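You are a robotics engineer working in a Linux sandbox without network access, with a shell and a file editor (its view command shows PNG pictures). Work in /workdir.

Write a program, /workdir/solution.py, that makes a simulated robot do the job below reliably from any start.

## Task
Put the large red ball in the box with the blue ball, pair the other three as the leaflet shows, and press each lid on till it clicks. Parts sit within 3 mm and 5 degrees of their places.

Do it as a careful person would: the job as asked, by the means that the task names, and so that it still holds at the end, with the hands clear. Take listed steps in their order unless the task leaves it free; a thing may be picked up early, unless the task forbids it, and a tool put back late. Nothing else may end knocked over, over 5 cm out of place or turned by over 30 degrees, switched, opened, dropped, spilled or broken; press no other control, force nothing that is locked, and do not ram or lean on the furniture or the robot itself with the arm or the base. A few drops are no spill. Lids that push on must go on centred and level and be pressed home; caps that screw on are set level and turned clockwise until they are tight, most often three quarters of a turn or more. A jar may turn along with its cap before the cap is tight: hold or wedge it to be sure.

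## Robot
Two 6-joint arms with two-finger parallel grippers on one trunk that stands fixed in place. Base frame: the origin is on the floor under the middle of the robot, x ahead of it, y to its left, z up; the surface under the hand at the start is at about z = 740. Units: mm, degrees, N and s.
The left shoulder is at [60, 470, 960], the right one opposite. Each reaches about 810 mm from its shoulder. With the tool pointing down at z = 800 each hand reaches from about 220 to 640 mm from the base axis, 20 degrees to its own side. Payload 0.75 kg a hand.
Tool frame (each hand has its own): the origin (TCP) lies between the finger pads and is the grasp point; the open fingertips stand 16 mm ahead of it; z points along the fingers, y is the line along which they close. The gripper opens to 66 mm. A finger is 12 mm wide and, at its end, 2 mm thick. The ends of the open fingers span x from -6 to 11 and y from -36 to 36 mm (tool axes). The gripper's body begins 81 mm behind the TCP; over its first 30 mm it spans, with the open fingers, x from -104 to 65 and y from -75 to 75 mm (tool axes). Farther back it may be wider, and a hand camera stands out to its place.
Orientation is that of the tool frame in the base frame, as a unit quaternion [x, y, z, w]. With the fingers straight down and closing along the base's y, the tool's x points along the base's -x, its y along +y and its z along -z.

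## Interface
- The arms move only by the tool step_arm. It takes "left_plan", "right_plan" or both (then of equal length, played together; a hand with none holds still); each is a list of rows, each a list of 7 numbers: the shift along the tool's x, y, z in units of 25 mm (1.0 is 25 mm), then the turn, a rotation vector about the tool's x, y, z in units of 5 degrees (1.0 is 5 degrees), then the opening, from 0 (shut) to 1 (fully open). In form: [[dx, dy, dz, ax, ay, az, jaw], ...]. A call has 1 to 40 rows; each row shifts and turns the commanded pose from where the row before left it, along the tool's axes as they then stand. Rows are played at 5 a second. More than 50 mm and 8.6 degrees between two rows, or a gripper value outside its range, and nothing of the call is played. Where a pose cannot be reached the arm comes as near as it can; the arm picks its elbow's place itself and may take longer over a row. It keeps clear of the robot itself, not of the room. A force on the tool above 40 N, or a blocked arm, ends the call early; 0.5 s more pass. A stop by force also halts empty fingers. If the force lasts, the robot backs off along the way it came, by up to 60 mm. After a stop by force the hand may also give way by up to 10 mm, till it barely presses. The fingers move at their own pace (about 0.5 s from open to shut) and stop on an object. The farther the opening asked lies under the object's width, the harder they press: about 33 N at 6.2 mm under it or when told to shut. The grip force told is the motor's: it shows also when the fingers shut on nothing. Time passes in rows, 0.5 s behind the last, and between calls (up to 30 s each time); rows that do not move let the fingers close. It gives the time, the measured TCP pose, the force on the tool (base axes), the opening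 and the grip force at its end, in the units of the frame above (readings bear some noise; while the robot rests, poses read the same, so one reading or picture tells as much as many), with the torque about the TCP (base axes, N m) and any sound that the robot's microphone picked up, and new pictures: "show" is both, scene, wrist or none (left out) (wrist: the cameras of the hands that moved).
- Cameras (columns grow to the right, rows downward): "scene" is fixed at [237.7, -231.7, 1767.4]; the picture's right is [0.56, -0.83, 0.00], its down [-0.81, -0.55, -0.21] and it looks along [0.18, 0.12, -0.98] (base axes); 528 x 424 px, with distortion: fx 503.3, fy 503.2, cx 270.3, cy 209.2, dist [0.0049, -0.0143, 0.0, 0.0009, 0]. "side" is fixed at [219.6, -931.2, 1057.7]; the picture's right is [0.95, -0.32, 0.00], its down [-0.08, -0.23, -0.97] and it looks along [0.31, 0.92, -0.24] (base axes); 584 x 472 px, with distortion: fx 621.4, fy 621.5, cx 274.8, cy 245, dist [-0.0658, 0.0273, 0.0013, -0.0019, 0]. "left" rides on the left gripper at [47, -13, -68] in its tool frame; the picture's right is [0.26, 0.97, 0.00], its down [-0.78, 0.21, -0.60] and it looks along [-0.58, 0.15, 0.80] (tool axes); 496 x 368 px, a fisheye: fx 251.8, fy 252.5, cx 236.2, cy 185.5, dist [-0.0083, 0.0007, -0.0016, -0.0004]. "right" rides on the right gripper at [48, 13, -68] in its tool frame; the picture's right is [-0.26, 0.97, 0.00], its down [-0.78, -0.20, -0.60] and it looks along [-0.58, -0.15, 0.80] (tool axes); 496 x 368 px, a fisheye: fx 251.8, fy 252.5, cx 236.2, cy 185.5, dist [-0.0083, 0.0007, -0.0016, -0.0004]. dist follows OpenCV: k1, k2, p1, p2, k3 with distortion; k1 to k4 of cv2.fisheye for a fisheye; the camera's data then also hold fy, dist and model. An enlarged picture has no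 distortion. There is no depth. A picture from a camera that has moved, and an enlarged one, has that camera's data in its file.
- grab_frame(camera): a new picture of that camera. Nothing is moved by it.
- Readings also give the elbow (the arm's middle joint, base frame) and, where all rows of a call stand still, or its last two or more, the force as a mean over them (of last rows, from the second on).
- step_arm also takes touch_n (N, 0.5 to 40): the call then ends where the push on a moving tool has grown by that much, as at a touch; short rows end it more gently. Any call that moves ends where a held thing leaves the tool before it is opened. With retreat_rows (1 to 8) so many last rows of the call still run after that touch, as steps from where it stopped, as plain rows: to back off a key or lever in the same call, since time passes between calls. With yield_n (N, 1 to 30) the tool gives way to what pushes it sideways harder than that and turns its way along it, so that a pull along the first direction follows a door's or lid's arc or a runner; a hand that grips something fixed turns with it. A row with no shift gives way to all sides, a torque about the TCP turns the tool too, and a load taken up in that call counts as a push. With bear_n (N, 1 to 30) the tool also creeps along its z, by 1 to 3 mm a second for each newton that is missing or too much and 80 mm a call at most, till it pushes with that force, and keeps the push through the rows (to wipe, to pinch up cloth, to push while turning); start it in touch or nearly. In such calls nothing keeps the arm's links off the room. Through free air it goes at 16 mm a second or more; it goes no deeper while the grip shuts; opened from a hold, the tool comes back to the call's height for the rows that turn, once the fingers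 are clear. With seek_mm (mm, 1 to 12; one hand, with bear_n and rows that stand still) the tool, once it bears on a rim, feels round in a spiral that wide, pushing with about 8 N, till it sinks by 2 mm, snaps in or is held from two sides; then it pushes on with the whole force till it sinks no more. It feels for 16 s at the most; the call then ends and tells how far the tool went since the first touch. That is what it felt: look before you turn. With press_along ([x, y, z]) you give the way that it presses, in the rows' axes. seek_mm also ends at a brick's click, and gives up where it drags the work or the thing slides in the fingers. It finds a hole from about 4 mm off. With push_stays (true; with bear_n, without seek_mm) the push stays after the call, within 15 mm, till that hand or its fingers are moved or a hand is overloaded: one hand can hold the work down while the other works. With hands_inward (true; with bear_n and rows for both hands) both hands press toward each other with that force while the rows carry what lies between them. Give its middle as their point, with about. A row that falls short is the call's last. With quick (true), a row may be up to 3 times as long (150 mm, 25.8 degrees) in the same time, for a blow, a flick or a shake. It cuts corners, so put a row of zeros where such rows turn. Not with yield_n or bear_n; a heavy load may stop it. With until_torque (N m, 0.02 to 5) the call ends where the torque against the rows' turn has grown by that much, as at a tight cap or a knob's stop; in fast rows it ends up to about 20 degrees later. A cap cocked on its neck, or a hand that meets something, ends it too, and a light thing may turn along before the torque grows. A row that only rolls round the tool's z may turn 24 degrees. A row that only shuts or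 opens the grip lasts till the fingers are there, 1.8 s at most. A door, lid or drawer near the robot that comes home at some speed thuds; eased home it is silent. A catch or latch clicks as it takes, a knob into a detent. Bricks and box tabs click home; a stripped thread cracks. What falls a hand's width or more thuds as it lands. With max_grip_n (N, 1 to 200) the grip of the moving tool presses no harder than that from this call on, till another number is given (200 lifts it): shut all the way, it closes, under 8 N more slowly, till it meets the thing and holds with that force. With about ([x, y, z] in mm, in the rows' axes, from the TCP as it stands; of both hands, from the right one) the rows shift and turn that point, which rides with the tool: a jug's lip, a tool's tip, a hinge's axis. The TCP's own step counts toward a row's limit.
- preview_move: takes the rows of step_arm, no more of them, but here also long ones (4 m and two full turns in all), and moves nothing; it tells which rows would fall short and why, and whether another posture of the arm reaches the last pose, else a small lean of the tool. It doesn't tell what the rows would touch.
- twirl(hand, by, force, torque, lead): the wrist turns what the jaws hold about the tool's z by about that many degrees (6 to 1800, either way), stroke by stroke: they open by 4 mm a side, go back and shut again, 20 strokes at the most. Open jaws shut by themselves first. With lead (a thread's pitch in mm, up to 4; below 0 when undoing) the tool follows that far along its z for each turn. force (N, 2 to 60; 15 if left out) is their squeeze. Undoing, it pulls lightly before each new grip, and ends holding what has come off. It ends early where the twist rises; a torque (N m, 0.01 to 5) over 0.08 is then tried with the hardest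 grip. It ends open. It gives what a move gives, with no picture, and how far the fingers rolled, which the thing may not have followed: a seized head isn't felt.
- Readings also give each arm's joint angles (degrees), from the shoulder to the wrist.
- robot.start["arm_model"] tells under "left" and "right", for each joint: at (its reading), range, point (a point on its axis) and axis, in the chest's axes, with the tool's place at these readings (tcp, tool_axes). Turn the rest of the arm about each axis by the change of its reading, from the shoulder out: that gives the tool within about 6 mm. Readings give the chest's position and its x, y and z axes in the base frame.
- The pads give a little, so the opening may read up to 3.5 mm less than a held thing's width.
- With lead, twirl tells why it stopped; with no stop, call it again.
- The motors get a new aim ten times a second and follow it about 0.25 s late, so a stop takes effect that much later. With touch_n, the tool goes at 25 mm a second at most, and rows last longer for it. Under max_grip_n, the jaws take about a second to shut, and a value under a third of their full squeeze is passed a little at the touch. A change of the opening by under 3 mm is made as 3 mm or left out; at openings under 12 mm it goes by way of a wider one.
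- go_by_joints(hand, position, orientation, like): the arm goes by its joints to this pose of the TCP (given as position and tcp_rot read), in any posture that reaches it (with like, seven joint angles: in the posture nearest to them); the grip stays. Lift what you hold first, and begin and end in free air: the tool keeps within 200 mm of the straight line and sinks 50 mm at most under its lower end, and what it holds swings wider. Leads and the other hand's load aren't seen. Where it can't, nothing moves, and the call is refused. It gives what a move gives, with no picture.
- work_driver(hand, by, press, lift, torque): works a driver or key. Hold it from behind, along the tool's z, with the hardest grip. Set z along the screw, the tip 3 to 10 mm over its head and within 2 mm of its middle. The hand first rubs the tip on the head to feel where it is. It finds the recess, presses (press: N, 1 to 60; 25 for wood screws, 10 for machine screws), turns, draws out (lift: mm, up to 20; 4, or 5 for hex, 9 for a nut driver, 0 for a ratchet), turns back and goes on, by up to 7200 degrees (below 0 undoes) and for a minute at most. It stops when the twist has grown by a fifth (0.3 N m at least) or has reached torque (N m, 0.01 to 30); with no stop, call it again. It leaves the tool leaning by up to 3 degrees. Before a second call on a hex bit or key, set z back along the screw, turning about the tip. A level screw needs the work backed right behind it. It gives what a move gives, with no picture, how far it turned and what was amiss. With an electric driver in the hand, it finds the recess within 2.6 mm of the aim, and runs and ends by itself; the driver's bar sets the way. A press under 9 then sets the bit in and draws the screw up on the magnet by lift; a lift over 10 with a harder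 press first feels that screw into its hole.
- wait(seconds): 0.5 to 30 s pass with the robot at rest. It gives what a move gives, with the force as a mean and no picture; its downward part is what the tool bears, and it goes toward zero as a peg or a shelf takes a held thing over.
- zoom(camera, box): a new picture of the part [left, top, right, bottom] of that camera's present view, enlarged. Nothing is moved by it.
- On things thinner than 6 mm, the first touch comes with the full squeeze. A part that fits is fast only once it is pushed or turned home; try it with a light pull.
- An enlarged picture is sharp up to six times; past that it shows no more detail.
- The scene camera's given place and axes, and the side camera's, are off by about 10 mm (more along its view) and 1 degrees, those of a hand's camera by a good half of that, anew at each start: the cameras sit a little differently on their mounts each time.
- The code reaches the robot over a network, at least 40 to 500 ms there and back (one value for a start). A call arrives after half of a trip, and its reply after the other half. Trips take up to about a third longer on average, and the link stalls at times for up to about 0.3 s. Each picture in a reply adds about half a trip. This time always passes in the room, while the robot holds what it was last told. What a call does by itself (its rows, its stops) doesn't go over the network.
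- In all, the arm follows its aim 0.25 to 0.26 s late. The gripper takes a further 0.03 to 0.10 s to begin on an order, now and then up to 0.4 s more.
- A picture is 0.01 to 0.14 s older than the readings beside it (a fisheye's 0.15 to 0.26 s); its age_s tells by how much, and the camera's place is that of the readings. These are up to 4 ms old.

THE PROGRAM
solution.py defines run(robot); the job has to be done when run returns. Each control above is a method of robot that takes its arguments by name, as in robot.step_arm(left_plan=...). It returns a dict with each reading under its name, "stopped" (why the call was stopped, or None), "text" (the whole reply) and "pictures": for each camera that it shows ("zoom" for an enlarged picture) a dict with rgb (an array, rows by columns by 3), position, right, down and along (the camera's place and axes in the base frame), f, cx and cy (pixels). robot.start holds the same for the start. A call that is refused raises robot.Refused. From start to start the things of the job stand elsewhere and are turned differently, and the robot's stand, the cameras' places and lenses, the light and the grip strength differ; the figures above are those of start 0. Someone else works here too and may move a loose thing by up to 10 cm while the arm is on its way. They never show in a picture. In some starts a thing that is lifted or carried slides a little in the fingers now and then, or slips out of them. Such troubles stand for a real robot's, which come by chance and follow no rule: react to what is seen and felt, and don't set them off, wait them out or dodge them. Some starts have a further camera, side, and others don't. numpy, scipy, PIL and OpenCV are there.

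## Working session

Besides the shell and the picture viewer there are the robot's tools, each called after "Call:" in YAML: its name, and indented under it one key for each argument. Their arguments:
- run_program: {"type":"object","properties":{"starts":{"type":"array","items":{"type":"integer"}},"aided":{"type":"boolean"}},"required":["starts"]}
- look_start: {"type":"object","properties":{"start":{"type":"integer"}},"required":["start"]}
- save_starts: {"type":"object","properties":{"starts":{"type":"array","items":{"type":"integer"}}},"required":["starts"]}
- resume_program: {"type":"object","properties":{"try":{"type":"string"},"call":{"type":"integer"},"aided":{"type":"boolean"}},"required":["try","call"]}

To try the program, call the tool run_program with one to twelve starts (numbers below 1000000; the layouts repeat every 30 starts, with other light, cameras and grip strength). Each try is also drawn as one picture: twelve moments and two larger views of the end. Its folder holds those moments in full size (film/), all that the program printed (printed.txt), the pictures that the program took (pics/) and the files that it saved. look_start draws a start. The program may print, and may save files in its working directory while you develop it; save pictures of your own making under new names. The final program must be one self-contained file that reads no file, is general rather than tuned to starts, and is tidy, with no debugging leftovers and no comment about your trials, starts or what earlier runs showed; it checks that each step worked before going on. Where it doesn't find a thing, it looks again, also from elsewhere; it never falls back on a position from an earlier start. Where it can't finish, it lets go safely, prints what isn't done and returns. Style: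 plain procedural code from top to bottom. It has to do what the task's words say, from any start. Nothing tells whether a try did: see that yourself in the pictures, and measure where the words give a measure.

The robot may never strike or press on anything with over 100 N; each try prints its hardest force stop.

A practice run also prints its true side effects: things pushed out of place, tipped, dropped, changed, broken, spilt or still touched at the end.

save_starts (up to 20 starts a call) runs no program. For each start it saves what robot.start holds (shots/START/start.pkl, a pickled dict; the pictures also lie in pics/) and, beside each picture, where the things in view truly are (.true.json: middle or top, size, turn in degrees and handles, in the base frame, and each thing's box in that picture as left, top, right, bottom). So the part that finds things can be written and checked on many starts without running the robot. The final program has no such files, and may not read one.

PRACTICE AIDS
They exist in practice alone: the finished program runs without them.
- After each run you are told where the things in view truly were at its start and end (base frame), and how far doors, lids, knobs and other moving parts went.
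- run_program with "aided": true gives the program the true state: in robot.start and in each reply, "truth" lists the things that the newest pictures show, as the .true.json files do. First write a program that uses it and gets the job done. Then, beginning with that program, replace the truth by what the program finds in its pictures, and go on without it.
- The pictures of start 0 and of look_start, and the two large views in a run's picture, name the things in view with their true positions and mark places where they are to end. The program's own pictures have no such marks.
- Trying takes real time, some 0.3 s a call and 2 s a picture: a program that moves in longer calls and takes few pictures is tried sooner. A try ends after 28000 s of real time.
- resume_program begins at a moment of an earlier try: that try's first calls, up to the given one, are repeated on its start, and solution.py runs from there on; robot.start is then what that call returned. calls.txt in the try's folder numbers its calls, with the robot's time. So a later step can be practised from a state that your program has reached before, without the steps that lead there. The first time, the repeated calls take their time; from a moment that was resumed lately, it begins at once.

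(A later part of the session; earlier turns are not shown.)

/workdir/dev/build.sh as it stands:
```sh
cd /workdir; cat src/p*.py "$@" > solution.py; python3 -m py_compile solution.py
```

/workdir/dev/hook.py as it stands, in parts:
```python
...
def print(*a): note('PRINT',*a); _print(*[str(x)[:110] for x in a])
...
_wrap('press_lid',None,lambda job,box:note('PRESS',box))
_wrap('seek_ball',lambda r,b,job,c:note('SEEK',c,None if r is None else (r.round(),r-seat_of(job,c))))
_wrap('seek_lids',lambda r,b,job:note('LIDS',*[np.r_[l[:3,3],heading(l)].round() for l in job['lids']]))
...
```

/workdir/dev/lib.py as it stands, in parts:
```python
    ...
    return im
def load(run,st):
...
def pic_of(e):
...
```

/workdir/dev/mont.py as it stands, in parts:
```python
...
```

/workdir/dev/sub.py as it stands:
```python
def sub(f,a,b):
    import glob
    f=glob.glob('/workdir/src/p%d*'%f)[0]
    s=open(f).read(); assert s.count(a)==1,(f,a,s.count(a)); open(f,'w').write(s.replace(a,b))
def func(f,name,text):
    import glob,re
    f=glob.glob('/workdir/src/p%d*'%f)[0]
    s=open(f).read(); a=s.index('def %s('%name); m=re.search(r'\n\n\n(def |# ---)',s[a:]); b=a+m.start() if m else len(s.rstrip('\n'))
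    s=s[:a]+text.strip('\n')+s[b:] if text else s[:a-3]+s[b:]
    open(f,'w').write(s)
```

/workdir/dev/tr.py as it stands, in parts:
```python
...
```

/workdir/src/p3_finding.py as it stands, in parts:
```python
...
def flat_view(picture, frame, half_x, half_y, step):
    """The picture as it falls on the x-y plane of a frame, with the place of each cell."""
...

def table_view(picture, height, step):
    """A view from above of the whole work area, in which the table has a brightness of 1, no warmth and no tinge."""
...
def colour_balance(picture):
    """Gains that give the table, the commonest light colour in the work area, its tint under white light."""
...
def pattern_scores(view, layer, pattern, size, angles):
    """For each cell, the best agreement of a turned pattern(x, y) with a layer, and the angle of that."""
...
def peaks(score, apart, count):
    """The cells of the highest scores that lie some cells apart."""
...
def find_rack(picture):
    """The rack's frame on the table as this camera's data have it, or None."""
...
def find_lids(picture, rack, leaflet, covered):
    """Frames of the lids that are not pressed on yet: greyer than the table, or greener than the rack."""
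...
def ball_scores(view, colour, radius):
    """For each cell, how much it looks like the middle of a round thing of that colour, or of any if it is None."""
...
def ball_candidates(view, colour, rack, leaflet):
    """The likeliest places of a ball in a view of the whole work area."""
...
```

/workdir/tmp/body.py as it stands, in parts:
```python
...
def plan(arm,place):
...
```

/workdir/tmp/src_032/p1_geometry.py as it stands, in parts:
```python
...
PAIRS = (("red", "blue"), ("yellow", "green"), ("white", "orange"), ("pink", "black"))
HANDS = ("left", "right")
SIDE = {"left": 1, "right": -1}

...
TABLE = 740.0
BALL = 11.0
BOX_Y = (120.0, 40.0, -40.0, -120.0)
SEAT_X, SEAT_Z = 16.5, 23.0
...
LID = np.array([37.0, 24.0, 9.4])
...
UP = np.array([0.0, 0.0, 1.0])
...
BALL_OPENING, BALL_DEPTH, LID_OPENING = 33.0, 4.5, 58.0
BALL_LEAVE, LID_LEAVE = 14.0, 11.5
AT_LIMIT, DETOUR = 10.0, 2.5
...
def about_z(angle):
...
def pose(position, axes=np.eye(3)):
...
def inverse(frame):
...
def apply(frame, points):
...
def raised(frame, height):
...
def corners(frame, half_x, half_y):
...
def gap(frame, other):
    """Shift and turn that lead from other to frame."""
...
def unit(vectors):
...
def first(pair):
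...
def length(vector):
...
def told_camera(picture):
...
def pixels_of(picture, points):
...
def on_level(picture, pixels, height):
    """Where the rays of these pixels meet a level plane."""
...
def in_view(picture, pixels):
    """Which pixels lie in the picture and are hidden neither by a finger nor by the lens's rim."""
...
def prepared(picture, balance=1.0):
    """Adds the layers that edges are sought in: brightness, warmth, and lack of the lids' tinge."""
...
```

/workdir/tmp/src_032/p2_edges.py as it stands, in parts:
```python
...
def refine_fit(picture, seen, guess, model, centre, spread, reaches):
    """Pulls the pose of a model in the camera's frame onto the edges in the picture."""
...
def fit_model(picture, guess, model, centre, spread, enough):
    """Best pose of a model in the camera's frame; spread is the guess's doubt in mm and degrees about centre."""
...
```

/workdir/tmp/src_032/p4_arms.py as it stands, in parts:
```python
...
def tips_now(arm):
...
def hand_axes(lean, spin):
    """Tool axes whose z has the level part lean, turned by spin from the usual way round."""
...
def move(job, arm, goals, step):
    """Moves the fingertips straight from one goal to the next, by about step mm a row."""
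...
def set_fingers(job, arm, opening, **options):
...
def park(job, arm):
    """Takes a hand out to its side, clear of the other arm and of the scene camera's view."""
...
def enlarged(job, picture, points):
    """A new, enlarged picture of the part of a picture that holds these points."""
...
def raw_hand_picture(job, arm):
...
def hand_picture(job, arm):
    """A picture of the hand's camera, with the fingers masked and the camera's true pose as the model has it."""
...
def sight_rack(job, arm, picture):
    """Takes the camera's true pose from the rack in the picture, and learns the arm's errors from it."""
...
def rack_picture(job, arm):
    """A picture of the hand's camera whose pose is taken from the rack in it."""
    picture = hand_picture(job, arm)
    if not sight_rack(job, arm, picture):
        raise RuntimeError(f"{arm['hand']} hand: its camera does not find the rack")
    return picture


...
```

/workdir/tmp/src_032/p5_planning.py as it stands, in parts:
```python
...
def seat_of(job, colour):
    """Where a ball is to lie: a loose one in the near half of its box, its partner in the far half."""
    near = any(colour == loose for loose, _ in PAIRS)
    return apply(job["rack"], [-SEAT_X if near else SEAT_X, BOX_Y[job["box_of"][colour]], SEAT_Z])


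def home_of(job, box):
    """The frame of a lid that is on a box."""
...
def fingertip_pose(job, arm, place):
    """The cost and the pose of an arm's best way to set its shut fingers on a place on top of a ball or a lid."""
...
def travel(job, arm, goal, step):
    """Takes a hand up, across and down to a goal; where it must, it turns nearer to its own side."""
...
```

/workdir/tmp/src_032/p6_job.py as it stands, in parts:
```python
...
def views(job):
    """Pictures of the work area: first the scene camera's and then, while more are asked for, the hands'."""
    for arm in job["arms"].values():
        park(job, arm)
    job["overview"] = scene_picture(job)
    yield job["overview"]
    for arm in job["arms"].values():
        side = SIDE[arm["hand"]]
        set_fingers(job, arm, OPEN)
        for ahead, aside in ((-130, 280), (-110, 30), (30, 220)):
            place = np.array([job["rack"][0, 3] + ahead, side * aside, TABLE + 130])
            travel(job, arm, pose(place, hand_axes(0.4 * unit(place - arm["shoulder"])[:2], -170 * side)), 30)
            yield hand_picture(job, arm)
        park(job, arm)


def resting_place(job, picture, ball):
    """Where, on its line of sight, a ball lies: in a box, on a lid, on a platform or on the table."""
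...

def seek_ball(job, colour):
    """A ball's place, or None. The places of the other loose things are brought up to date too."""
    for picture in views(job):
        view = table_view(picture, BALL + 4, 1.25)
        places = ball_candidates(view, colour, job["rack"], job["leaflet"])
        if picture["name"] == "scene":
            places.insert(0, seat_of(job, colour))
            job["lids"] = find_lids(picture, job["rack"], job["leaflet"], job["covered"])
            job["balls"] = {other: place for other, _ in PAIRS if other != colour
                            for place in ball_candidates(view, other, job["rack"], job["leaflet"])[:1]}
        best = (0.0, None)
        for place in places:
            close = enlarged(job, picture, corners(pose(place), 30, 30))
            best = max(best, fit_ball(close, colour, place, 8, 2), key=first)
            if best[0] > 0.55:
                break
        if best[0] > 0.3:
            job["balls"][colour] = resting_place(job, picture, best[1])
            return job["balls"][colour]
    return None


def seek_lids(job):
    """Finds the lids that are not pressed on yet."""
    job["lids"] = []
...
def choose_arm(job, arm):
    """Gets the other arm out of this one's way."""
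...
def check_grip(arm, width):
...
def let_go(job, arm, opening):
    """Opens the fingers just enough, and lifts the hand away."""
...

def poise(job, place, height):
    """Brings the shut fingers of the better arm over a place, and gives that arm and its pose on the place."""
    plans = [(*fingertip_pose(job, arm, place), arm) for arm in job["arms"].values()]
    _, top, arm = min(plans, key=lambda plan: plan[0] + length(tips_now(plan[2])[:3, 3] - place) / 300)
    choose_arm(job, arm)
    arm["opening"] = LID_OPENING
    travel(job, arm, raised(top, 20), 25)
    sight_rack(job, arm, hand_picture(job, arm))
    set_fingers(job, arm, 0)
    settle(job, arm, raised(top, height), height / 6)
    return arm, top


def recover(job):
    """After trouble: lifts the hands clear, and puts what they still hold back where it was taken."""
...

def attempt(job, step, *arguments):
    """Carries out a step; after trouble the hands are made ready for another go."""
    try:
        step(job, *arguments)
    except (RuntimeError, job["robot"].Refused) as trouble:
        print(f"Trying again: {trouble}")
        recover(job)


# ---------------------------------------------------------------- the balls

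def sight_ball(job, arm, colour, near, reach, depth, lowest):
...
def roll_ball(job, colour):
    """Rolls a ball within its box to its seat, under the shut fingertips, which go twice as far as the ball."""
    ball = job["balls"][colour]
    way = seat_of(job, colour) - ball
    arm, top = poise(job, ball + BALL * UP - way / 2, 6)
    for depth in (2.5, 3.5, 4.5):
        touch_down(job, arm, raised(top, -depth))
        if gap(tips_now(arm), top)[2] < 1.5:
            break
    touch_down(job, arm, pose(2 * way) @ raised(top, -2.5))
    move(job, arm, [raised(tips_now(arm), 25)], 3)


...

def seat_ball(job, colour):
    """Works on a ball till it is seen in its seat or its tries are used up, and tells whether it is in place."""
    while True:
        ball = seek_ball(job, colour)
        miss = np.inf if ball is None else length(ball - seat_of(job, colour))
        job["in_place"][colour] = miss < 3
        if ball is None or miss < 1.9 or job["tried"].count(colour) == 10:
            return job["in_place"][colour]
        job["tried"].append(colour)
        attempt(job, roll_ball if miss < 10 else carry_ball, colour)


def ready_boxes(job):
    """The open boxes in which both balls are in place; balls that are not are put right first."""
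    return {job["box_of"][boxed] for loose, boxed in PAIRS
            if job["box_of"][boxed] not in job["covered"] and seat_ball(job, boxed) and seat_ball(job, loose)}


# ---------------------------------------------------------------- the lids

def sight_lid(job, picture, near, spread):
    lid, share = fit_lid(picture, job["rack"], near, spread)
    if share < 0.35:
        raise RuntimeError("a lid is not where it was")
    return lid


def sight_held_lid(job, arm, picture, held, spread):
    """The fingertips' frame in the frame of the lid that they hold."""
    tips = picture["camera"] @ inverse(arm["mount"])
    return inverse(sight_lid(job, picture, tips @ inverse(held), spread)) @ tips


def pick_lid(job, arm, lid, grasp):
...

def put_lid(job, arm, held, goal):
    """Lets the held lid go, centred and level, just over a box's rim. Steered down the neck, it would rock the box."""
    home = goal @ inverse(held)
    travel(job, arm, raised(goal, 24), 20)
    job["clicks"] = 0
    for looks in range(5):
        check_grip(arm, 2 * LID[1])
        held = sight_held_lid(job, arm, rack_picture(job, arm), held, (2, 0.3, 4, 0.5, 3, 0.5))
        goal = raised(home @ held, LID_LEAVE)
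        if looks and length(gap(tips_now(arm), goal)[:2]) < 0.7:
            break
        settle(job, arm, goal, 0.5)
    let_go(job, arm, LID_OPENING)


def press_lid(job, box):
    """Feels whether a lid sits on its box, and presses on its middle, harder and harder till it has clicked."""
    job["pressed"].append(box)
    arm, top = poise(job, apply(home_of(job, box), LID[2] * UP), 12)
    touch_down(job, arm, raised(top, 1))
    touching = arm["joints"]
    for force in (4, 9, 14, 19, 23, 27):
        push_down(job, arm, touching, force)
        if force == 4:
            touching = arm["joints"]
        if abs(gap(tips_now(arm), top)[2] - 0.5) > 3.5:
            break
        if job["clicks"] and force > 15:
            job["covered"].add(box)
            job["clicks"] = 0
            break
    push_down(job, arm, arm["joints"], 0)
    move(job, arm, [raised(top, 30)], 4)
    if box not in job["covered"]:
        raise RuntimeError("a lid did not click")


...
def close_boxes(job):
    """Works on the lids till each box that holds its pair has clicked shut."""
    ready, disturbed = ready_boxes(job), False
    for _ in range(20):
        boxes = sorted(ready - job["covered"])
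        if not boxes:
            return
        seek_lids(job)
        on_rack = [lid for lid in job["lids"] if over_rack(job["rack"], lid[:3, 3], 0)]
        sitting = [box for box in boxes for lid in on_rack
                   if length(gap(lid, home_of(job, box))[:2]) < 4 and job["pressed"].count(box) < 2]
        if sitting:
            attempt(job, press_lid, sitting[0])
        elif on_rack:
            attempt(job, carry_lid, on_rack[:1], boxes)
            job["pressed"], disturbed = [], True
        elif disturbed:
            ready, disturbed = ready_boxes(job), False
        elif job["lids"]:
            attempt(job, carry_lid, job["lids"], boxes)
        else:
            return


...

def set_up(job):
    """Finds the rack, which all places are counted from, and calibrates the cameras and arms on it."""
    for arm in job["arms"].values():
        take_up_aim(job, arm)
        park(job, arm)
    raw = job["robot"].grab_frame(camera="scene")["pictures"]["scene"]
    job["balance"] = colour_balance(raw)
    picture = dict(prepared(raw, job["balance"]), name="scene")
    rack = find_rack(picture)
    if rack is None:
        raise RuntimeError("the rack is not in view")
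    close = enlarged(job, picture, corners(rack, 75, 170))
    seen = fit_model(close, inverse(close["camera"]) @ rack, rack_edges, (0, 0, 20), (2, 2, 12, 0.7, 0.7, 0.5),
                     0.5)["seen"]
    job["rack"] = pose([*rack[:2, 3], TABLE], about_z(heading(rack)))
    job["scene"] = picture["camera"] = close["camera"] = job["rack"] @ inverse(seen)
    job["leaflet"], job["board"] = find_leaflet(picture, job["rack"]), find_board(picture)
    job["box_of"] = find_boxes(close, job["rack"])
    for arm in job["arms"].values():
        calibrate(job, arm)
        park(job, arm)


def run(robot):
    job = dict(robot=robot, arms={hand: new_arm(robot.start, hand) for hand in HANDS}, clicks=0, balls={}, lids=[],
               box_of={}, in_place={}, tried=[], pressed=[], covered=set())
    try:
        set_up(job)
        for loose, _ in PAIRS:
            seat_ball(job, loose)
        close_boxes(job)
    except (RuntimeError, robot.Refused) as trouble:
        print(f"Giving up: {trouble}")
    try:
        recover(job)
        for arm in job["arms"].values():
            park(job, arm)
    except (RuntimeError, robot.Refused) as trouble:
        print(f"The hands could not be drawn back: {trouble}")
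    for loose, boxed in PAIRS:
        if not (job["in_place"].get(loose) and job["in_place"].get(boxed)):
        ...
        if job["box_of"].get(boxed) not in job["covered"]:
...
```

```bash
cd /workdir && grep -h -A3 "ball black" runs/032_start11/notes.txt; python3 dev/show.py 32 11 2 1.2 187 188; python3 dev/tr.py 32 11 0 200 | grep old3
```

```text
[187] ball black 0.00 [457. -157. 763.] [2. -2.7 0.6]
[188] ball black 0.63 [456. -160. 755.] [-0.6 0.4 -0.7]
[188] SEEK black (([456., -157., 763.]), ([-0.2, -0.3, 0. ]))
[189] lid 0.67 [299. -174. 750.] [2.1 1.9 0.1 -0. 0. 1. ]
[189] lid 0.66 [471. -284. 749.] [-3.8 0.5 0.1 -0. -0. -1. ]
169 old3(-1,0,0) new3(0,0,0)
```

View /workdir/tmp/m.png

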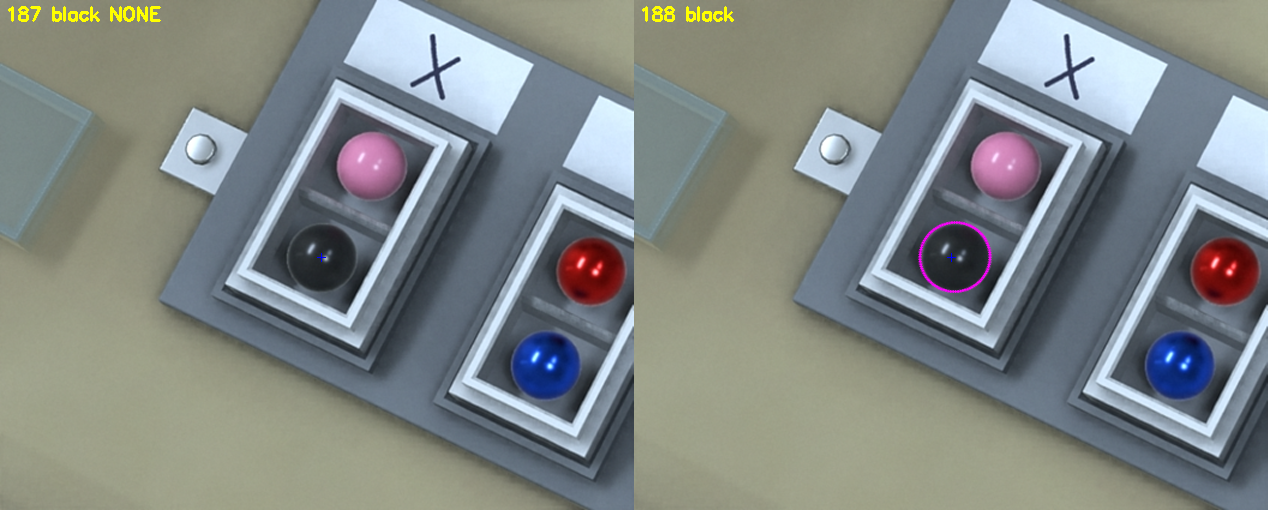

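```bash
cd /workdir && cat > tmp/a.py <<'E'
import sys,re; sys.path.insert(0,'/workdir/dev')
exec(open('/workdir/dev/lib.py').read())
ims=[]
for st in (11,12,13,14,18,19):
  L,EV=load(32,st)
  for e in [e for e in EV if e['kind']=='ball' and e['colour']=='black'][:1]:
    picture=pic_of(e); near=e['near']; reach=8; depth=2
    camera = picture["camera"]
    sight = unit(near - camera[:3, 3])
    across = unit(np.cross(camera[:3, 1], sight))
    axes = np.c_[across, np.cross(sight, across), sight]
    view = flat_view(picture, pose(near, axes), reach + 16, reach + 16, 0.6)
    view["rgb"] /= np.clip(np.percentile(view["rgb"].mean(2), 65), 0.5, 1)
    inside = np.linalg.norm(view["places"] - near, axis=2) <= reach
    s=ball_scores(view,'black',BALL)*inside
    out=[]
    for c in peaks(s,3,3):
        seen = inverse(camera) @ pose(view['places'][c], axes)
        fit = refine_fit(picture, seen, seen, ball_edges, np.zeros(3), np.array([2, 2, depth, 0.01, 0.01, 0.01]),(4, 3, 2, 2))
        print(st,round(s[c],2),(view['places'][c]-near)[:2],round(fit['share'],2),((camera@fit['seen'])[:3,3]-near)[:2])
    ims.append(np.vstack([np.clip(view['rgb'][:,:,::-1]*255,0,255),np.dstack([s*400]*3).clip(0,255)]).astype(np.uint8))
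cv2.imwrite('tmp/m.png',cv2.resize(np.hstack(ims),None,fx=3,fy=3,interpolation=0))
E
python3 tmp/a.py
```

```text
11 0.62 [ 1.16 -2.06] 0.16 [ 2.02 -2.69]
11 0.6 [ 0.81 -0.24] 0.54 [-0.28 -0.55]
11 0.54 [-0.58  1.03] 0.39 [-0.24  0.6 ]
12 0.52 [-1.    0.36] 0.57 [-0.33 -0.19]
12 0.46 [0.72 0.38] 0.49 [ 0.52 -0.02]
12 0.45 [-2.17 -1.13] 0.55 [-0.36 -0.21]
13 0.56 [-0.32 -0.47] 0.51 [-0.2  -0.35]
13 0.5 [ 0.79 -2.01] 0.44 [ 0.65 -0.48]
13 0.47 [1.11 0.58] 0.63 [0.66 0.18]
14 0.55 [-0.5  -0.33] 0.59 [-0.   -0.86]
14 0.51 [-0.09 -2.07] 0.59 [-0.01 -0.86]
14 0.48 [-0.92  1.41] 0.51 [-0.76  0.11]
18 0.52 [-0.52 -0.2 ] 0.59 [-0.4  -0.14]
18 0.45 [ 1.06 -1.5 ] 0.52 [ 0.72 -0.65]
18 0.44 [0.86 0.97] 0.44 [0.62 0.21]
19 0.62 [1.32 0.04] 0.57 [0.52 0.1 ]
19 0.57 [ 1.13 -1.84] 0.49 [-0.28 -0.56]
19 0.57 [-0.54  0.25] 0.51 [-0.31  0.13]
```

View /workdir/tmp/m.png

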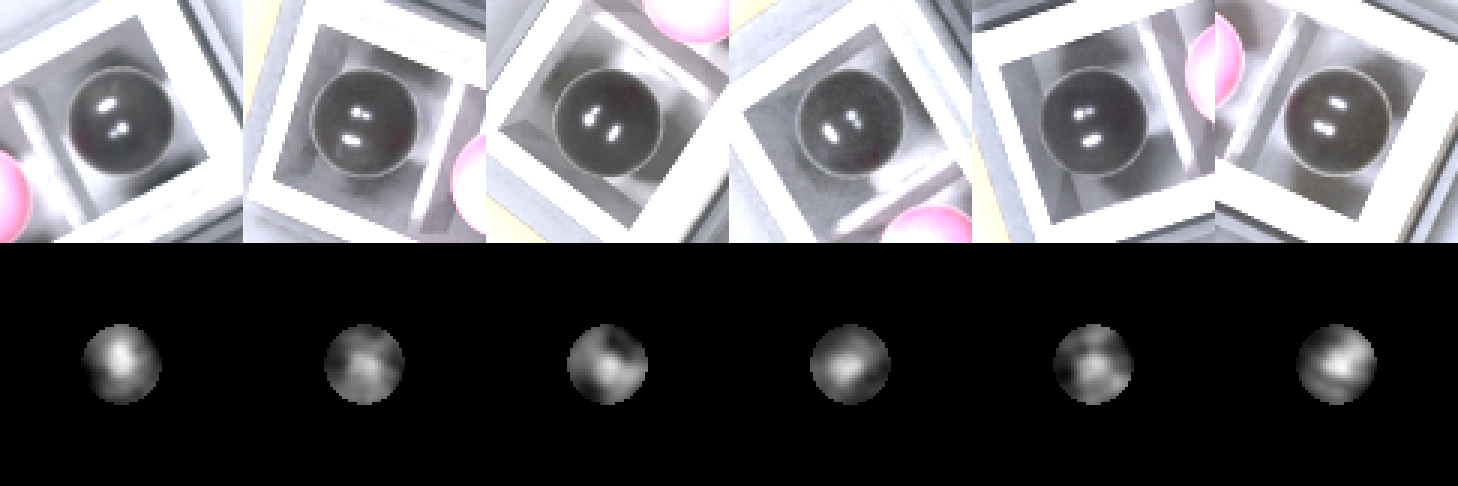

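```bash
cd /workdir && python3 - <<'E'
import sys; sys.path.insert(0,'dev')
from sub import *
func(3,'fit_ball','''
def fit_ball(picture, colour, near, reach, depth):
    """How plainly a ball shows, and its middle; it is sought up to reach across the line of sight, depth along it."""
    camera = picture["camera"]
    eye = camera[:3, 3]
    sight = unit(near - eye)
    across = unit(np.cross(camera[:3, 1], sight))
    axes = np.c_[across, np.cross(sight, across), sight]
    view = flat_view(picture, pose(near, axes), reach + 16, reach + 16, 0.6)
    view["rgb"] /= np.clip(np.percentile(view["rgb"].mean(2), 65), 0.5, 1)
    inside = np.linalg.norm(view["places"] - near, axis=2) <= reach
    sizes = []
    for farther in (0, -0.75, 0.75, -1.5, 1.5):
        scale = 1 + farther * depth / length(near - eye)
        score = ball_scores(view, colour, BALL / scale) * inside
        sizes.append((score.max() - 0.02 * abs(farther), scale, score))
    _, scale, score = max(sizes, key=first)
    fits = []
    for cell in peaks(score + inside, 3, 3):
        seen = inverse(camera) @ pose(eye + scale * (view["places"][cell] - eye), axes)
        fit = refine_fit(picture, seen, seen, ball_edges, np.zeros(3), np.array([2, 2, depth, 0.01, 0.01, 0.01]),
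                         (4, 3, 2, 2))
        fits.append((score[cell] * (fit["share"] + 0.1), float(score[cell]), fit))
    _, top, fit = max(fits, key=first)
    return top * (colour is None or fit["share"] > 0.3), (camera @ fit["seen"])[:3, 3]
''')
E
cat > tmp/a.py <<'E'
import sys,re; sys.path.insert(0,'/workdir/dev')
exec(open('/workdir/dev/lib.py').read())
D=[]
for run,sts in ((32,(11,12,13,14,18,19)),(28,(1,2,4,6,7))):
 for st in sts:
  L,EV=load(run,st)
  for e in [e for e in EV if e['kind']=='ball']:
    p=pic_of(e); pl,b=fit_ball(p,e['colour'],e['near'],e['reach'],e['depth'])
    d=length(b-e['ball']) if e['ball'] is not None else 9
    D.append(d)
    if d>0.9 or abs(pl-e['plain'])>0.15: print(run,st,e['pic']['call'],e['colour'],e['reach'],round(e['plain'],2),round(pl,2),None if e['ball'] is None else e['ball']-e['near'],b-e['near'])
print(len(D),np.percentile(D,[50,90,99]))
E
python3 tmp/a.py; python3 tmp/thru.py 27 28 32
```

```text
32 11 36 red 8 0.0 0.0 None [ 4.17 -7.96  1.06]
32 11 37 red 8 0.0 0.81 None [ 0.03  0.93 -1.17]
32 11 67 yellow 8 0.0 0.0 None [ 4.1  -7.82  0.54]
32 11 94 white 8 0.0 0.0 None [ 3.15  6.45 -0.8 ]
32 11 130 pink 8 0.0 0.0 None [ 4.26 -8.01  1.46]
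32 11 150 pink 8 0.0 0.0 None [ 4.26 -7.98  1.48]
32 11 187 black 8 0.0 0.6 None [-0.28 -0.55 -0.79]
32 12 36 red 8 0.0 0.0 None [3.04 7.53 0.09]
32 12 62 yellow 8 0.0 0.0 None [2.8  6.8  0.65]
32 12 82 yellow 6 0.38 0.36 [ 0.    0.52 -2.02] [-0.06 -0.07  0.25]
32 12 95 white 8 0.0 0.0 None [-2.33  6.48 -0.87]
32 12 120 pink 8 0.0 0.0 None [ 3.16  7.24 -0.4 ]
32 12 143 pink 8 0.0 0.0 None [ 3.32  7.33 -0.48]
32 12 158 pink 6 0.44 0.42 [ 0.69  0.07 -3.36] [ 0.04 -0.07 -0.39]
32 12 184 black 8 0.0 0.0 None [-6.09 -1.24 -3.  ]
32 13 36 red 8 0.0 0.0 None [-5.87  5.08 -0.15]
32 13 52 red 6 0.33 0.3 [-1.62 -1.09 -1.28] [-1.47 -0.93 -0.13]
32 13 62 yellow 8 0.0 0.0 None [-5.91  5.27  0.35]
32 13 90 white 8 0.0 0.0 None [-0.59 -4.63 -1.91]
32 13 117 white 8 0.0 0.0 None [-0.55 -4.63 -2.05]
32 13 153 pink 8 0.0 0.0 None [-5.68  6.07 -0.36]
32 14 36 red 8 0.0 0.0 None [6.33 2.82 0.51]
32 14 66 yellow 8 0.0 0.0 None [6.27 3.84 0.58]
32 14 101 white 8 0.0 0.0 None [-0.04  5.79 -0.23]
32 14 126 pink 8 0.0 0.0 None [ 6.46  3.95 -0.06]
32 18 36 red 8 0.0 0.0 None [-2.32  7.62 -0.54]
32 18 60 yellow 8 0.0 0.0 None [-2.61  7.99  0.05]
32 18 88 white 8 0.0 0.0 None [-2.48  3.99 -0.29]
32 18 110 white 8 0.0 0.0 None [-2.5   4.07 -0.26]
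32 18 134 pink 8 0.0 0.0 None [-2.06  7.07 -1.06]
32 19 36 red 8 0.0 0.0 None [-4.63 -6.95  0.8 ]
32 19 60 yellow 8 0.0 0.0 None [-4.77 -6.27  0.34]
32 19 88 white 8 0.0 0.0 None [ 5.23 -2.25 -1.62]
32 19 117 pink 8 0.0 0.0 None [-4.56 -6.36  1.33]
28 1 36 red 4 0.72 0.69 [-0.9   0.27 -5.34] [-1.17 -0.08 -3.86]
28 1 91 white 4 0.0 0.0 None [-4.63  0.35 -0.93]
28 1 92 white 4 0.0 0.0 None [-2.14 -2.43 -0.41]
28 1 116 white 4 0.0 0.0 None [-1.15  0.34 -0.32]
28 1 117 white 4 0.0 0.0 None [-2.13 -2.46 -0.37]
28 1 132 pink 6 0.0 0.4 None [-1.01  0.55  1.89]
28 2 95 yellow 6 0.35 0.31 [ 0.01 -0.38 -1.97] [-0.54 -0.4   0.8 ]
28 2 103 white 4 0.0 0.0 None [-0.9   0.81 -0.03]
28 2 104 white 4 0.0 0.0 None [-0.07  1.67  0.11]
28 2 122 white 6 0.0 0.0 None [-0.71 -5.35  0.2 ]
28 2 137 white 4 0.0 0.0 None [-0.9   0.8  -0.34]
28 2 138 white 4 0.0 0.0 None [-3.66  0.92  0.31]
28 4 44 red 5 0.61 0.55 [ 0.25 -0.01  0.28] [ 0.34 -0.37  1.26]
28 4 94 white 4 0.0 0.0 None [0.72 1.42 0.3 ]
28 4 95 white 4 0.0 0.0 None [-3.59 -1.81 -1.13]
28 4 124 white 4 0.0 0.0 None [0.73 1.35 0.35]
28 4 125 white 4 0.0 0.0 None [-4.71 -0.63 -0.78]
28 4 128 pink 4 0.0 0.27 None [-0.13  1.91  0.05]
28 4 164 pink 6 0.35 0.33 [ 1.32  0.04 -2.32] [ 0.4  -0.14  1.27]
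28 6 85 yellow 4 0.81 0.72 [-1.24 -0.35 -2.85] [-2.95 -0.76  0.99]
28 6 88 white 4 0.0 0.0 None [-2.2   1.06 -1.24]
28 6 89 white 4 0.0 0.0 None [-0.27  2.35 -0.13]
28 6 103 white 6 0.38 0.35 [ 3.12 -4.69 -3.34] [-0.21  0.27  0.52]
28 6 108 white 6 0.0 0.34 None [-0.21  0.23  0.36]
28 6 111 white 6 0.0 0.41 None [-0.19  0.24  0.31]
28 6 117 white 4 0.0 0.0 None [-3.94  0.42 -1.21]
28 6 118 white 4 0.0 0.0 None [-1.03  0.36 -1.15]
28 6 136 pink 6 0.0 0.36 None [ 0.09  0.01 -0.05]
28 7 93 white 4 0.0 0.0 None [ 2.17  0.32 -0.05]
28 7 94 white 4 0.0 0.0 None [ 0.21 -2.6   0.04]
28 7 114 white 4 0.0 0.0 None [-2.2   0.25  0.22]
28 7 115 white 4 0.0 0.0 None [-4.69 -1.31  0.48]
28 7 140 white 4 0.0 0.0 None [-0.98  0.28  0.14]
28 7 141 white 4 0.0 0.0 None [-0.67 -2.47 -0.63]
419 [0. 9. 9.]
red 6 plain [0.76 0.77 0.81] err [0.46 0.77 0.86]
yellow 6 plain [0.82 0.82 0.85] err [0.38 0.74 0.82]
white 6 plain [0.62 0.72 0.86] err [0.31 0.87 0.94]
pink 6 plain [0.82 0.83 0.87] err [0.42 0.67 0.68]
blue 21 plain [0.53 0.72 0.8 ] err [0.58 1.   1.29]
green 22 plain [0.59 0.61 0.67] err [0.53 0.79 1.01]
orange 21 plain [0.65 0.76 0.81] err [0.51 0.73 0.94]
black 21 plain [0.42 0.43 0.49] err [0.76 1.3  7.91]
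/028_start4 208 black 0.42 [-5.93 -4.61] [0.5 0. ] 7.91
032_start14 355 yellow 0.85 [-0.48 -5.7 ] [-0.5 -6. ] 0.3
```

```bash
cd /workdir && python3 - <<'E'
import sys; sys.path.insert(0,'dev')
from sub import *
sub(1,'BALL_LEAVE, LID_LEAVE = 14.0, 11.5','BALL_LEAVE, LID_LEAVE, LID_CAUGHT = 14.0, 12.5, 7.0')
sub(1,'''HANDS = ("left", "right")
''','''LOOSE = [loose for loose, _ in PAIRS]
HANDS = ("left", "right")
''')
func(4,'settle','''
def settle(job, arm, goal, tolerance, floor=-np.inf):
    """Moves to a goal nearby, and corrects till the readings are within the tolerance of it or under the floor."""
    for tries in range(24):
        now = tips_now(arm)
        miss = gap(goal, now) / (1 + max(tries - 8, 0) / 12)
        if now[2, 3] < floor or length(miss[:2]) < tolerance and abs(miss[2]) < 1.6 and length(miss[3:]) < 0.5 + tolerance:
            return
        if tries > 3 and length(miss[:3]) > 10:
            break
        move(job, arm, [goal], 2)
    raise RuntimeError(f"{arm['hand']} hand: it does not get to its place")
''')
sub(4,'''        if now[2, 3] < floor or length(miss[:2]) < tolerance and abs(miss[2]) < 1.6 and length(miss[3:]) < 0.5 + tolerance:
            return
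''','''        there = length(miss[:2]) < tolerance and abs(miss[2]) < 1.6 and length(miss[3:]) < 0.5 + tolerance
        if there or now[2, 3] < floor:
            return
''')
sub(5,'''    near = any(colour == loose for loose, _ in PAIRS)
    return apply(job["rack"], [-SEAT_X if near else SEAT_X, BOX_Y[job["box_of"][colour]], SEAT_Z])''','''    return apply(job["rack"], [-SEAT_X if colour in LOOSE else SEAT_X, BOX_Y[job["box_of"][colour]], SEAT_Z])''')
sub(6,'''            yield hand_picture(job, arm)
''','''            picture = hand_picture(job, arm)
            sight_rack(job, arm, picture)
            yield picture
''')
func(6,'seek_ball','''
def seek_ball(job, colour):
    """A ball's place, or None. The places of the other loose things are brought up to date too."""
    seat = seat_of(job, colour)
    for picture in views(job):
        view = table_view(picture, BALL + 4, 1.25)
        if picture["name"] == "scene":
            job["lids"] = find_lids(picture, job["rack"], job["leaflet"], job["covered"])
            job["balls"] = {other: place for other in LOOSE if other != colour
                            for place in ball_candidates(view, other, job["rack"], job["leaflet"])[:1]}
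        places = [seat] if in_view(picture, pixels_of(picture, seat)) else []
        if colour in LOOSE:
            places += ball_candidates(view, colour, job["rack"], job["leaflet"])
        best = (0.0, None)
        for place in places:
            close = enlarged(job, picture, corners(pose(place), 30, 30))
            best = max(best, fit_ball(close, colour, place, 8, 2), key=first)
            if best[0] > 0.55:
                break
        if best[0] > 0.3:
            job["balls"][colour] = resting_place(job, picture, best[1])
            return job["balls"][colour]
    return None
''')
func(6,'poise','''
def poise(job, place, height):
    """Brings the shut fingers of the better arm over a place; gives that arm, its pose on the place and its picture."""
    plans = [(*fingertip_pose(job, arm, place), arm) for arm in job["arms"].values()]
    _, top, arm = min(plans, key=lambda plan: plan[0] + length(tips_now(plan[2])[:3, 3] - place) / 300)
    choose_arm(job, arm)
    arm["opening"] = LID_OPENING
    travel(job, arm, raised(top, 20), 25)
    picture = hand_picture(job, arm)
    sight_rack(job, arm, picture)
    set_fingers(job, arm, 0)
    settle(job, arm, raised(top, height), height / 6)
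    return arm, top, picture
''')
sub(6,'arm, top = poise(job, ball + BALL * UP - way / 2, 6)','arm, top, _ = poise(job, ball + BALL * UP - way / 2, 6)')
func(6,'attempt','''
def attempt(job, step, *arguments):
    """Carries out a step and tells whether it went well; after trouble the hands are made ready for another go."""
    try:
        step(job, *arguments)
        return True
    except (RuntimeError, job["robot"].Refused) as trouble:
        print(f"Trying again: {trouble}")
        recover(job)
        return False
''')
func(6,'seat_ball','''
def seat_ball(job, colour):
    """Works on a ball till it is seen in its seat or its tries are used up."""
    while True:
        ball = seek_ball(job, colour)
        miss = np.inf if ball is None else length(ball - seat_of(job, colour))
        job["in_place"][colour] = miss < 3
        if ball is None or miss < 1.9 or job["tried"].count(colour) >= 10:
            return
        job["tried"].append(colour)
        attempt(job, roll_ball if miss < 10 else carry_ball, colour)
''')
func(6,'ready_boxes','''
def ready_boxes(job):
    """The open boxes that have got their second ball; any ball in them that is off its seat is put right first."""
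    for colour, box in job["box_of"].items():
        if box not in job["covered"]:
            seat_ball(job, colour)
    return {job["box_of"][colour] for colour in LOOSE if job["in_place"][colour]}


def check_under_lid(job, picture, box):
    """Looks through a lid that lies on its box; unless it has clicked, it comes off again if a ball has rolled."""
    for colour in [colour for colour in job["box_of"] if job["box_of"][colour] == box]:
        seat = seat_of(job, colour)
        plainness, ball = fit_ball(picture, None, seat, 7, 0.5)
        if plainness > 0.55:
            miss = length(on_level(picture, pixels_of(picture, ball), seat[2]) - seat)
            job["in_place"][colour] = miss < 3
            if miss > 2.7 and not job["clicks"] and job["tried"].count(colour) < 7:
                job["tried"].append(colour)
                raise RuntimeError(f"the {colour} ball has rolled off its seat")
''')
func(6,'put_lid','''
def put_lid(job, arm, held, goal):
    """Lets the held lid go, centred and level, just over a box's rim. Steered on the neck, it would rock the box."""
    home = goal @ inverse(held)
    travel(job, arm, raised(goal, 24), 20)
    job["clicks"] = 0
    for looks in range(5):
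        check_grip(arm, 2 * LID[1])
        held = sight_held_lid(job, arm, rack_picture(job, arm), held, (2, 0.3, 4, 0.5, 3, 0.5))
        goal = home @ held
        miss = gap(tips_now(arm), goal)
        if looks and (length(miss[:2]) < 0.7 or miss[2] < LID_CAUGHT):
            break
        settle(job, arm, raised(goal, LID_LEAVE), 0.5, goal[2, 3] + LID_CAUGHT)
    let_go(job, arm, LID_OPENING)
''')
sub(6,'''    arm, top = poise(job, apply(home_of(job, box), LID[2] * UP), 12)
''','''    arm, top, picture = poise(job, apply(home_of(job, box), LID[2] * UP), 12)
    check_under_lid(job, picture, box)
''')
sub(6,'for _ in range(20):\n        boxes','for _ in range(36):\n        boxes')
sub(6,'''            attempt(job, carry_lid, job["lids"], boxes)
''','''            disturbed = not attempt(job, carry_lid, job["lids"], boxes)
''')
sub(6,'''def set_up(job):''','''def seek_rack(job, picture):
    """The rack's frame as the scene camera has it. If it isn't found at once, a hand's camera tells where to look."""
    rack = find_rack(picture)
    for arm in job["arms"].values():
        if rack is None:
            place = np.array([400, 60 * SIDE[arm["hand"]], TABLE + 220])
            move(job, arm, [pose(place, hand_axes(0.3 * unit(place - arm["shoulder"])[:2], 0))], 30)
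            raw = raw_hand_picture(job, arm)
            rough = find_rack(prepared(raw, colour_balance(raw)))
            park(job, arm)
            if rough is not None:
                rack = find_rack(enlarged(job, picture, corners(rough, 120, 220)))
    if rack is None:
        raise RuntimeError("the rack is not in view")
    return rack


def set_up(job):''')
sub(6,'''    rack = find_rack(picture)
    if rack is None:
        raise RuntimeError("the rack is not in view")
    close =''','''    rack = seek_rack(job, picture)
    close =''')
sub(6,'''        for loose, _ in PAIRS:
            seat_ball(job, loose)''','''        for colour in LOOSE:
            seat_ball(job, colour)''')
E
sh dev/build.sh dev/hook.py
cat > tmp/a.py <<'E'
import sys,re; sys.path.insert(0,'/workdir/dev')
exec(open('/workdir/dev/lib.py').read())
for run,sts in ((32,(11,12,13,14,18,19)),(28,(1,2,4))):
 for st in sts:
  L,EV=load(run,st); job=pickle.load(open(EV[0]['dir']+'/job.pkl','rb'))
  for hand in HANDS:
    e=[e for e in EV if e['kind']=='fit' and e['by']=='sight_rack' and e['pic']['name']==hand][0]
    p=pic_of(e); p['camera']=told_camera(p); r=find_rack(p)
    print(st,hand,None if r is None else gap(r,job['rack']))
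E
python3 tmp/a.py
```

```text
11 left [ 11.66 -17.3    0.6   -1.72  -1.6    1.48]
11 right [-6.2  -2.37 -6.48  0.77  1.62 -2.36]
12 left None
12 right None
13 left None
13 right None
14 left [14.8  -3.16 -6.73  0.39  1.28  1.17]
14 right [-1.7  -4.22 -3.52  3.31  4.28 -3.07]
18 left [12.59 -4.68  1.89 -0.21 -0.94 -1.18]
18 right [-2.5  -4.77 -3.11  1.03  1.85 -2.56]
19 left None
19 right None
1 left None
1 right None
2 left None
2 right None
4 left None
4 right None
```

```bash
cd /workdir && python3 - <<'E'
import sys; sys.path.insert(0,'dev')
from sub import *
func(3,'find_rack','''
def rack_guesses(picture):
    """Rough frames on the table at which the rack may stand, the likeliest first."""
    view = table_view(picture, 18, 3.0)
    layer = np.clip(view["rgb"].mean(2), 0.6, 1.5) * view["seen"]
    score, angle = pattern_scores(view, layer, rack_pattern, 185, np.arange(-45, 46, 3))
    return [pose([*view["places"][cell][:2], TABLE], about_z(angle[cell])) for cell in peaks(score, 12, 3)]


def find_rack(picture):
    """The rack's frame on the table as this camera's data have it, or None."""
    fits = [fit_model(picture, inverse(picture["camera"]) @ guess, rack_edges, (0, 0, 20), (6, 6, 15, 0.8, 0.8, 2), 0.9)
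            for guess in rack_guesses(picture)]
    fit = max(fits, key=lambda one: one["score"])
    return picture["camera"] @ fit["seen"] if fit["share"] > 0.5 else None
''')
E
cat > tmp/a.py <<'E'
import sys,re; sys.path.insert(0,'/workdir/dev')
exec(open('/workdir/dev/lib.py').read())
for run,sts in ((32,(11,12,13,14,18,19)),(28,(1,2,4))):
 for st in sts:
  L,EV=load(run,st); job=pickle.load(open(EV[0]['dir']+'/job.pkl','rb'))
  for hand in HANDS:
    e=[e for e in EV if e['kind']=='fit' and e['by']=='sight_rack' and e['pic']['name']==hand][0]
    p=pic_of(e); p['camera']=told_camera(p)
    print(st,hand,[gap(r,job['rack'])[[0,1,5]].round().tolist() for r in rack_guesses(p)])
E
python3 tmp/a.py
```

```text
11 left [[148.0, -118.0, -37.0], [10.0, -16.0, 2.0], [193.0, -49.0, -28.0]]
11 right [[-5.0, -4.0, -4.0], [-8.0, -82.0, -4.0], [145.0, -91.0, -28.0]]
12 left [[148.0, -120.0, -35.0], [193.0, -42.0, -23.0], [226.0, 48.0, -2.0]]
12 right [[223.0, -66.0, 1.0], [211.0, 6.0, 10.0], [151.0, 108.0, 34.0]]
13 left [[98.0, 295.0, 42.0], [212.0, 67.0, 6.0], [200.0, 148.0, 12.0]]
13 right [[152.0, 106.0, 30.0], [185.0, 22.0, 18.0], [215.0, -74.0, -0.0]]
14 left [[13.0, -5.0, -1.0], [13.0, 76.0, -1.0], [13.0, -86.0, -1.0]]
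14 right [[1.0, -5.0, -4.0], [4.0, 76.0, -4.0], [-5.0, -86.0, -4.0]]
18 left [[11.0, -4.0, -1.0], [176.0, -22.0, -19.0], [149.0, -97.0, -31.0]]
18 right [[-1.0, -4.0, -1.0], [191.0, -28.0, 8.0], [-1.0, 77.0, -1.0]]
19 left [[182.0, -21.0, -18.0], [125.0, 273.0, 42.0], [146.0, -108.0, -30.0]]
19 right [[164.0, 126.0, 36.0], [203.0, 39.0, 21.0], [107.0, 183.0, 42.0]]
1 left [[182.0, -14.0, -18.0], [146.0, 250.0, 36.0], [149.0, -89.0, -24.0]]
1 right [[224.0, -29.0, 9.0], [125.0, 154.0, 42.0], [110.0, 118.0, 24.0]]
2 left [[178.0, -24.0, -24.0], [148.0, -96.0, -24.0], [94.0, 243.0, 24.0]]
2 right [[223.0, -162.0, -0.0], [151.0, 9.0, 33.0], [223.0, -87.0, 6.0]]
4 left [[41.0, 179.0, -8.0], [80.0, 251.0, 31.0], [38.0, 215.0, 4.0]]
4 right [[107.0, 116.0, 37.0], [53.0, 176.0, 46.0], [176.0, -61.0, 7.0]]
```

```bash
cd /workdir && python3 - <<'E'
import sys; sys.path.insert(0,'dev')
from sub import *
func(3,'rack_guesses','')
func(3,'find_rack','''
def find_rack(picture):
    """The rack's frame on the table as this camera's data have it, or None."""
    view = table_view(picture, 18, 3.0)
    layer = np.clip(view["rgb"].mean(2), 0.6, 1.5) * view["seen"]
    score, angle = pattern_scores(view, layer, rack_pattern, 185, np.arange(-45, 46, 3))
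    fits = []
    for cell in peaks(score, 12, 3):
        guess = pose([*view["places"][cell][:2], TABLE], about_z(angle[cell]))
        fits.append(fit_model(picture, inverse(picture["camera"]) @ guess, rack_edges, (0, 0, 20),
                              (6, 6, 15, 0.8, 0.8, 2), 0.9))
    fit = max(fits, key=lambda one: one["score"])
    return picture["camera"] @ fit["seen"] if fit["share"] > 0.5 else None
''')
func(6,'seek_rack','''
def seek_rack(job, picture):
    """The rack's frame as the scene camera has it.

    If it isn't found at once, a hand's camera looks for a boxed ball, and the scene camera looks closer there.
    """
    rack = find_rack(picture)
    for arm in job["arms"].values():
        if rack is None:
            place = np.array([420, 60 * SIDE[arm["hand"]], TABLE + 190])
            move(job, arm, [pose(place, hand_axes(0.3 * unit(place - arm["shoulder"])[:2], 0))], 30)
            raw = raw_hand_picture(job, arm)
            view = table_view(prepared(raw, colour_balance(raw)), SEAT_Z, 1.25)
            ball = view["places"][peaks(ball_scores(view, PAIRS[0][1], BALL), 1, 1)[0]]
            park(job, arm)
            rack = find_rack(enlarged(job, picture, corners(pose(ball), 110, 250)))
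    if rack is None:
        raise RuntimeError("the rack is not in view")
    return rack
''')
E
cat > tmp/a.py <<'E'
import sys,re; sys.path.insert(0,'/workdir/dev')
exec(open('/workdir/dev/lib.py').read())
for run,sts in ((32,(11,12,13,14,18,19)),(28,(1,2,4))):
 for st in sts:
  L,EV=load(run,st); job=pickle.load(open(EV[0]['dir']+'/job.pkl','rb')); out=[]
  for hand in HANDS:
    e=[e for e in EV if e['kind']=='fit' and e['by']=='sight_rack' and e['pic']['name']==hand][0]
    p=pic_of(e); p['camera']=told_camera(p)
    view = table_view(p, SEAT_Z, 1.25)
    ball = view["places"][peaks(ball_scores(view, PAIRS[0][1], BALL), 1, 1)[0]]
    out.append((ball-seat_of(job,'blue'))[:2].round())
  print(st,*out)
E
python3 tmp/a.py; sh dev/build.sh dev/hook.py
```

```text
11 [ 15. -19.] [-10.  -4.]
12 [  7. -19.] [-11.  -0.]
13 [17. 13.] [ 6. -7.]
14 [13. -1.] [-5. -7.]
18 [13. -7.] [-7. -5.]
19 [-2. -7.] [ 8. 11.]
1 [-24.   5.] [-29.  -9.]
2 [  5. -37.] [ -5. -13.]
4 [-18.  -8.] [ -9. -10.]
```

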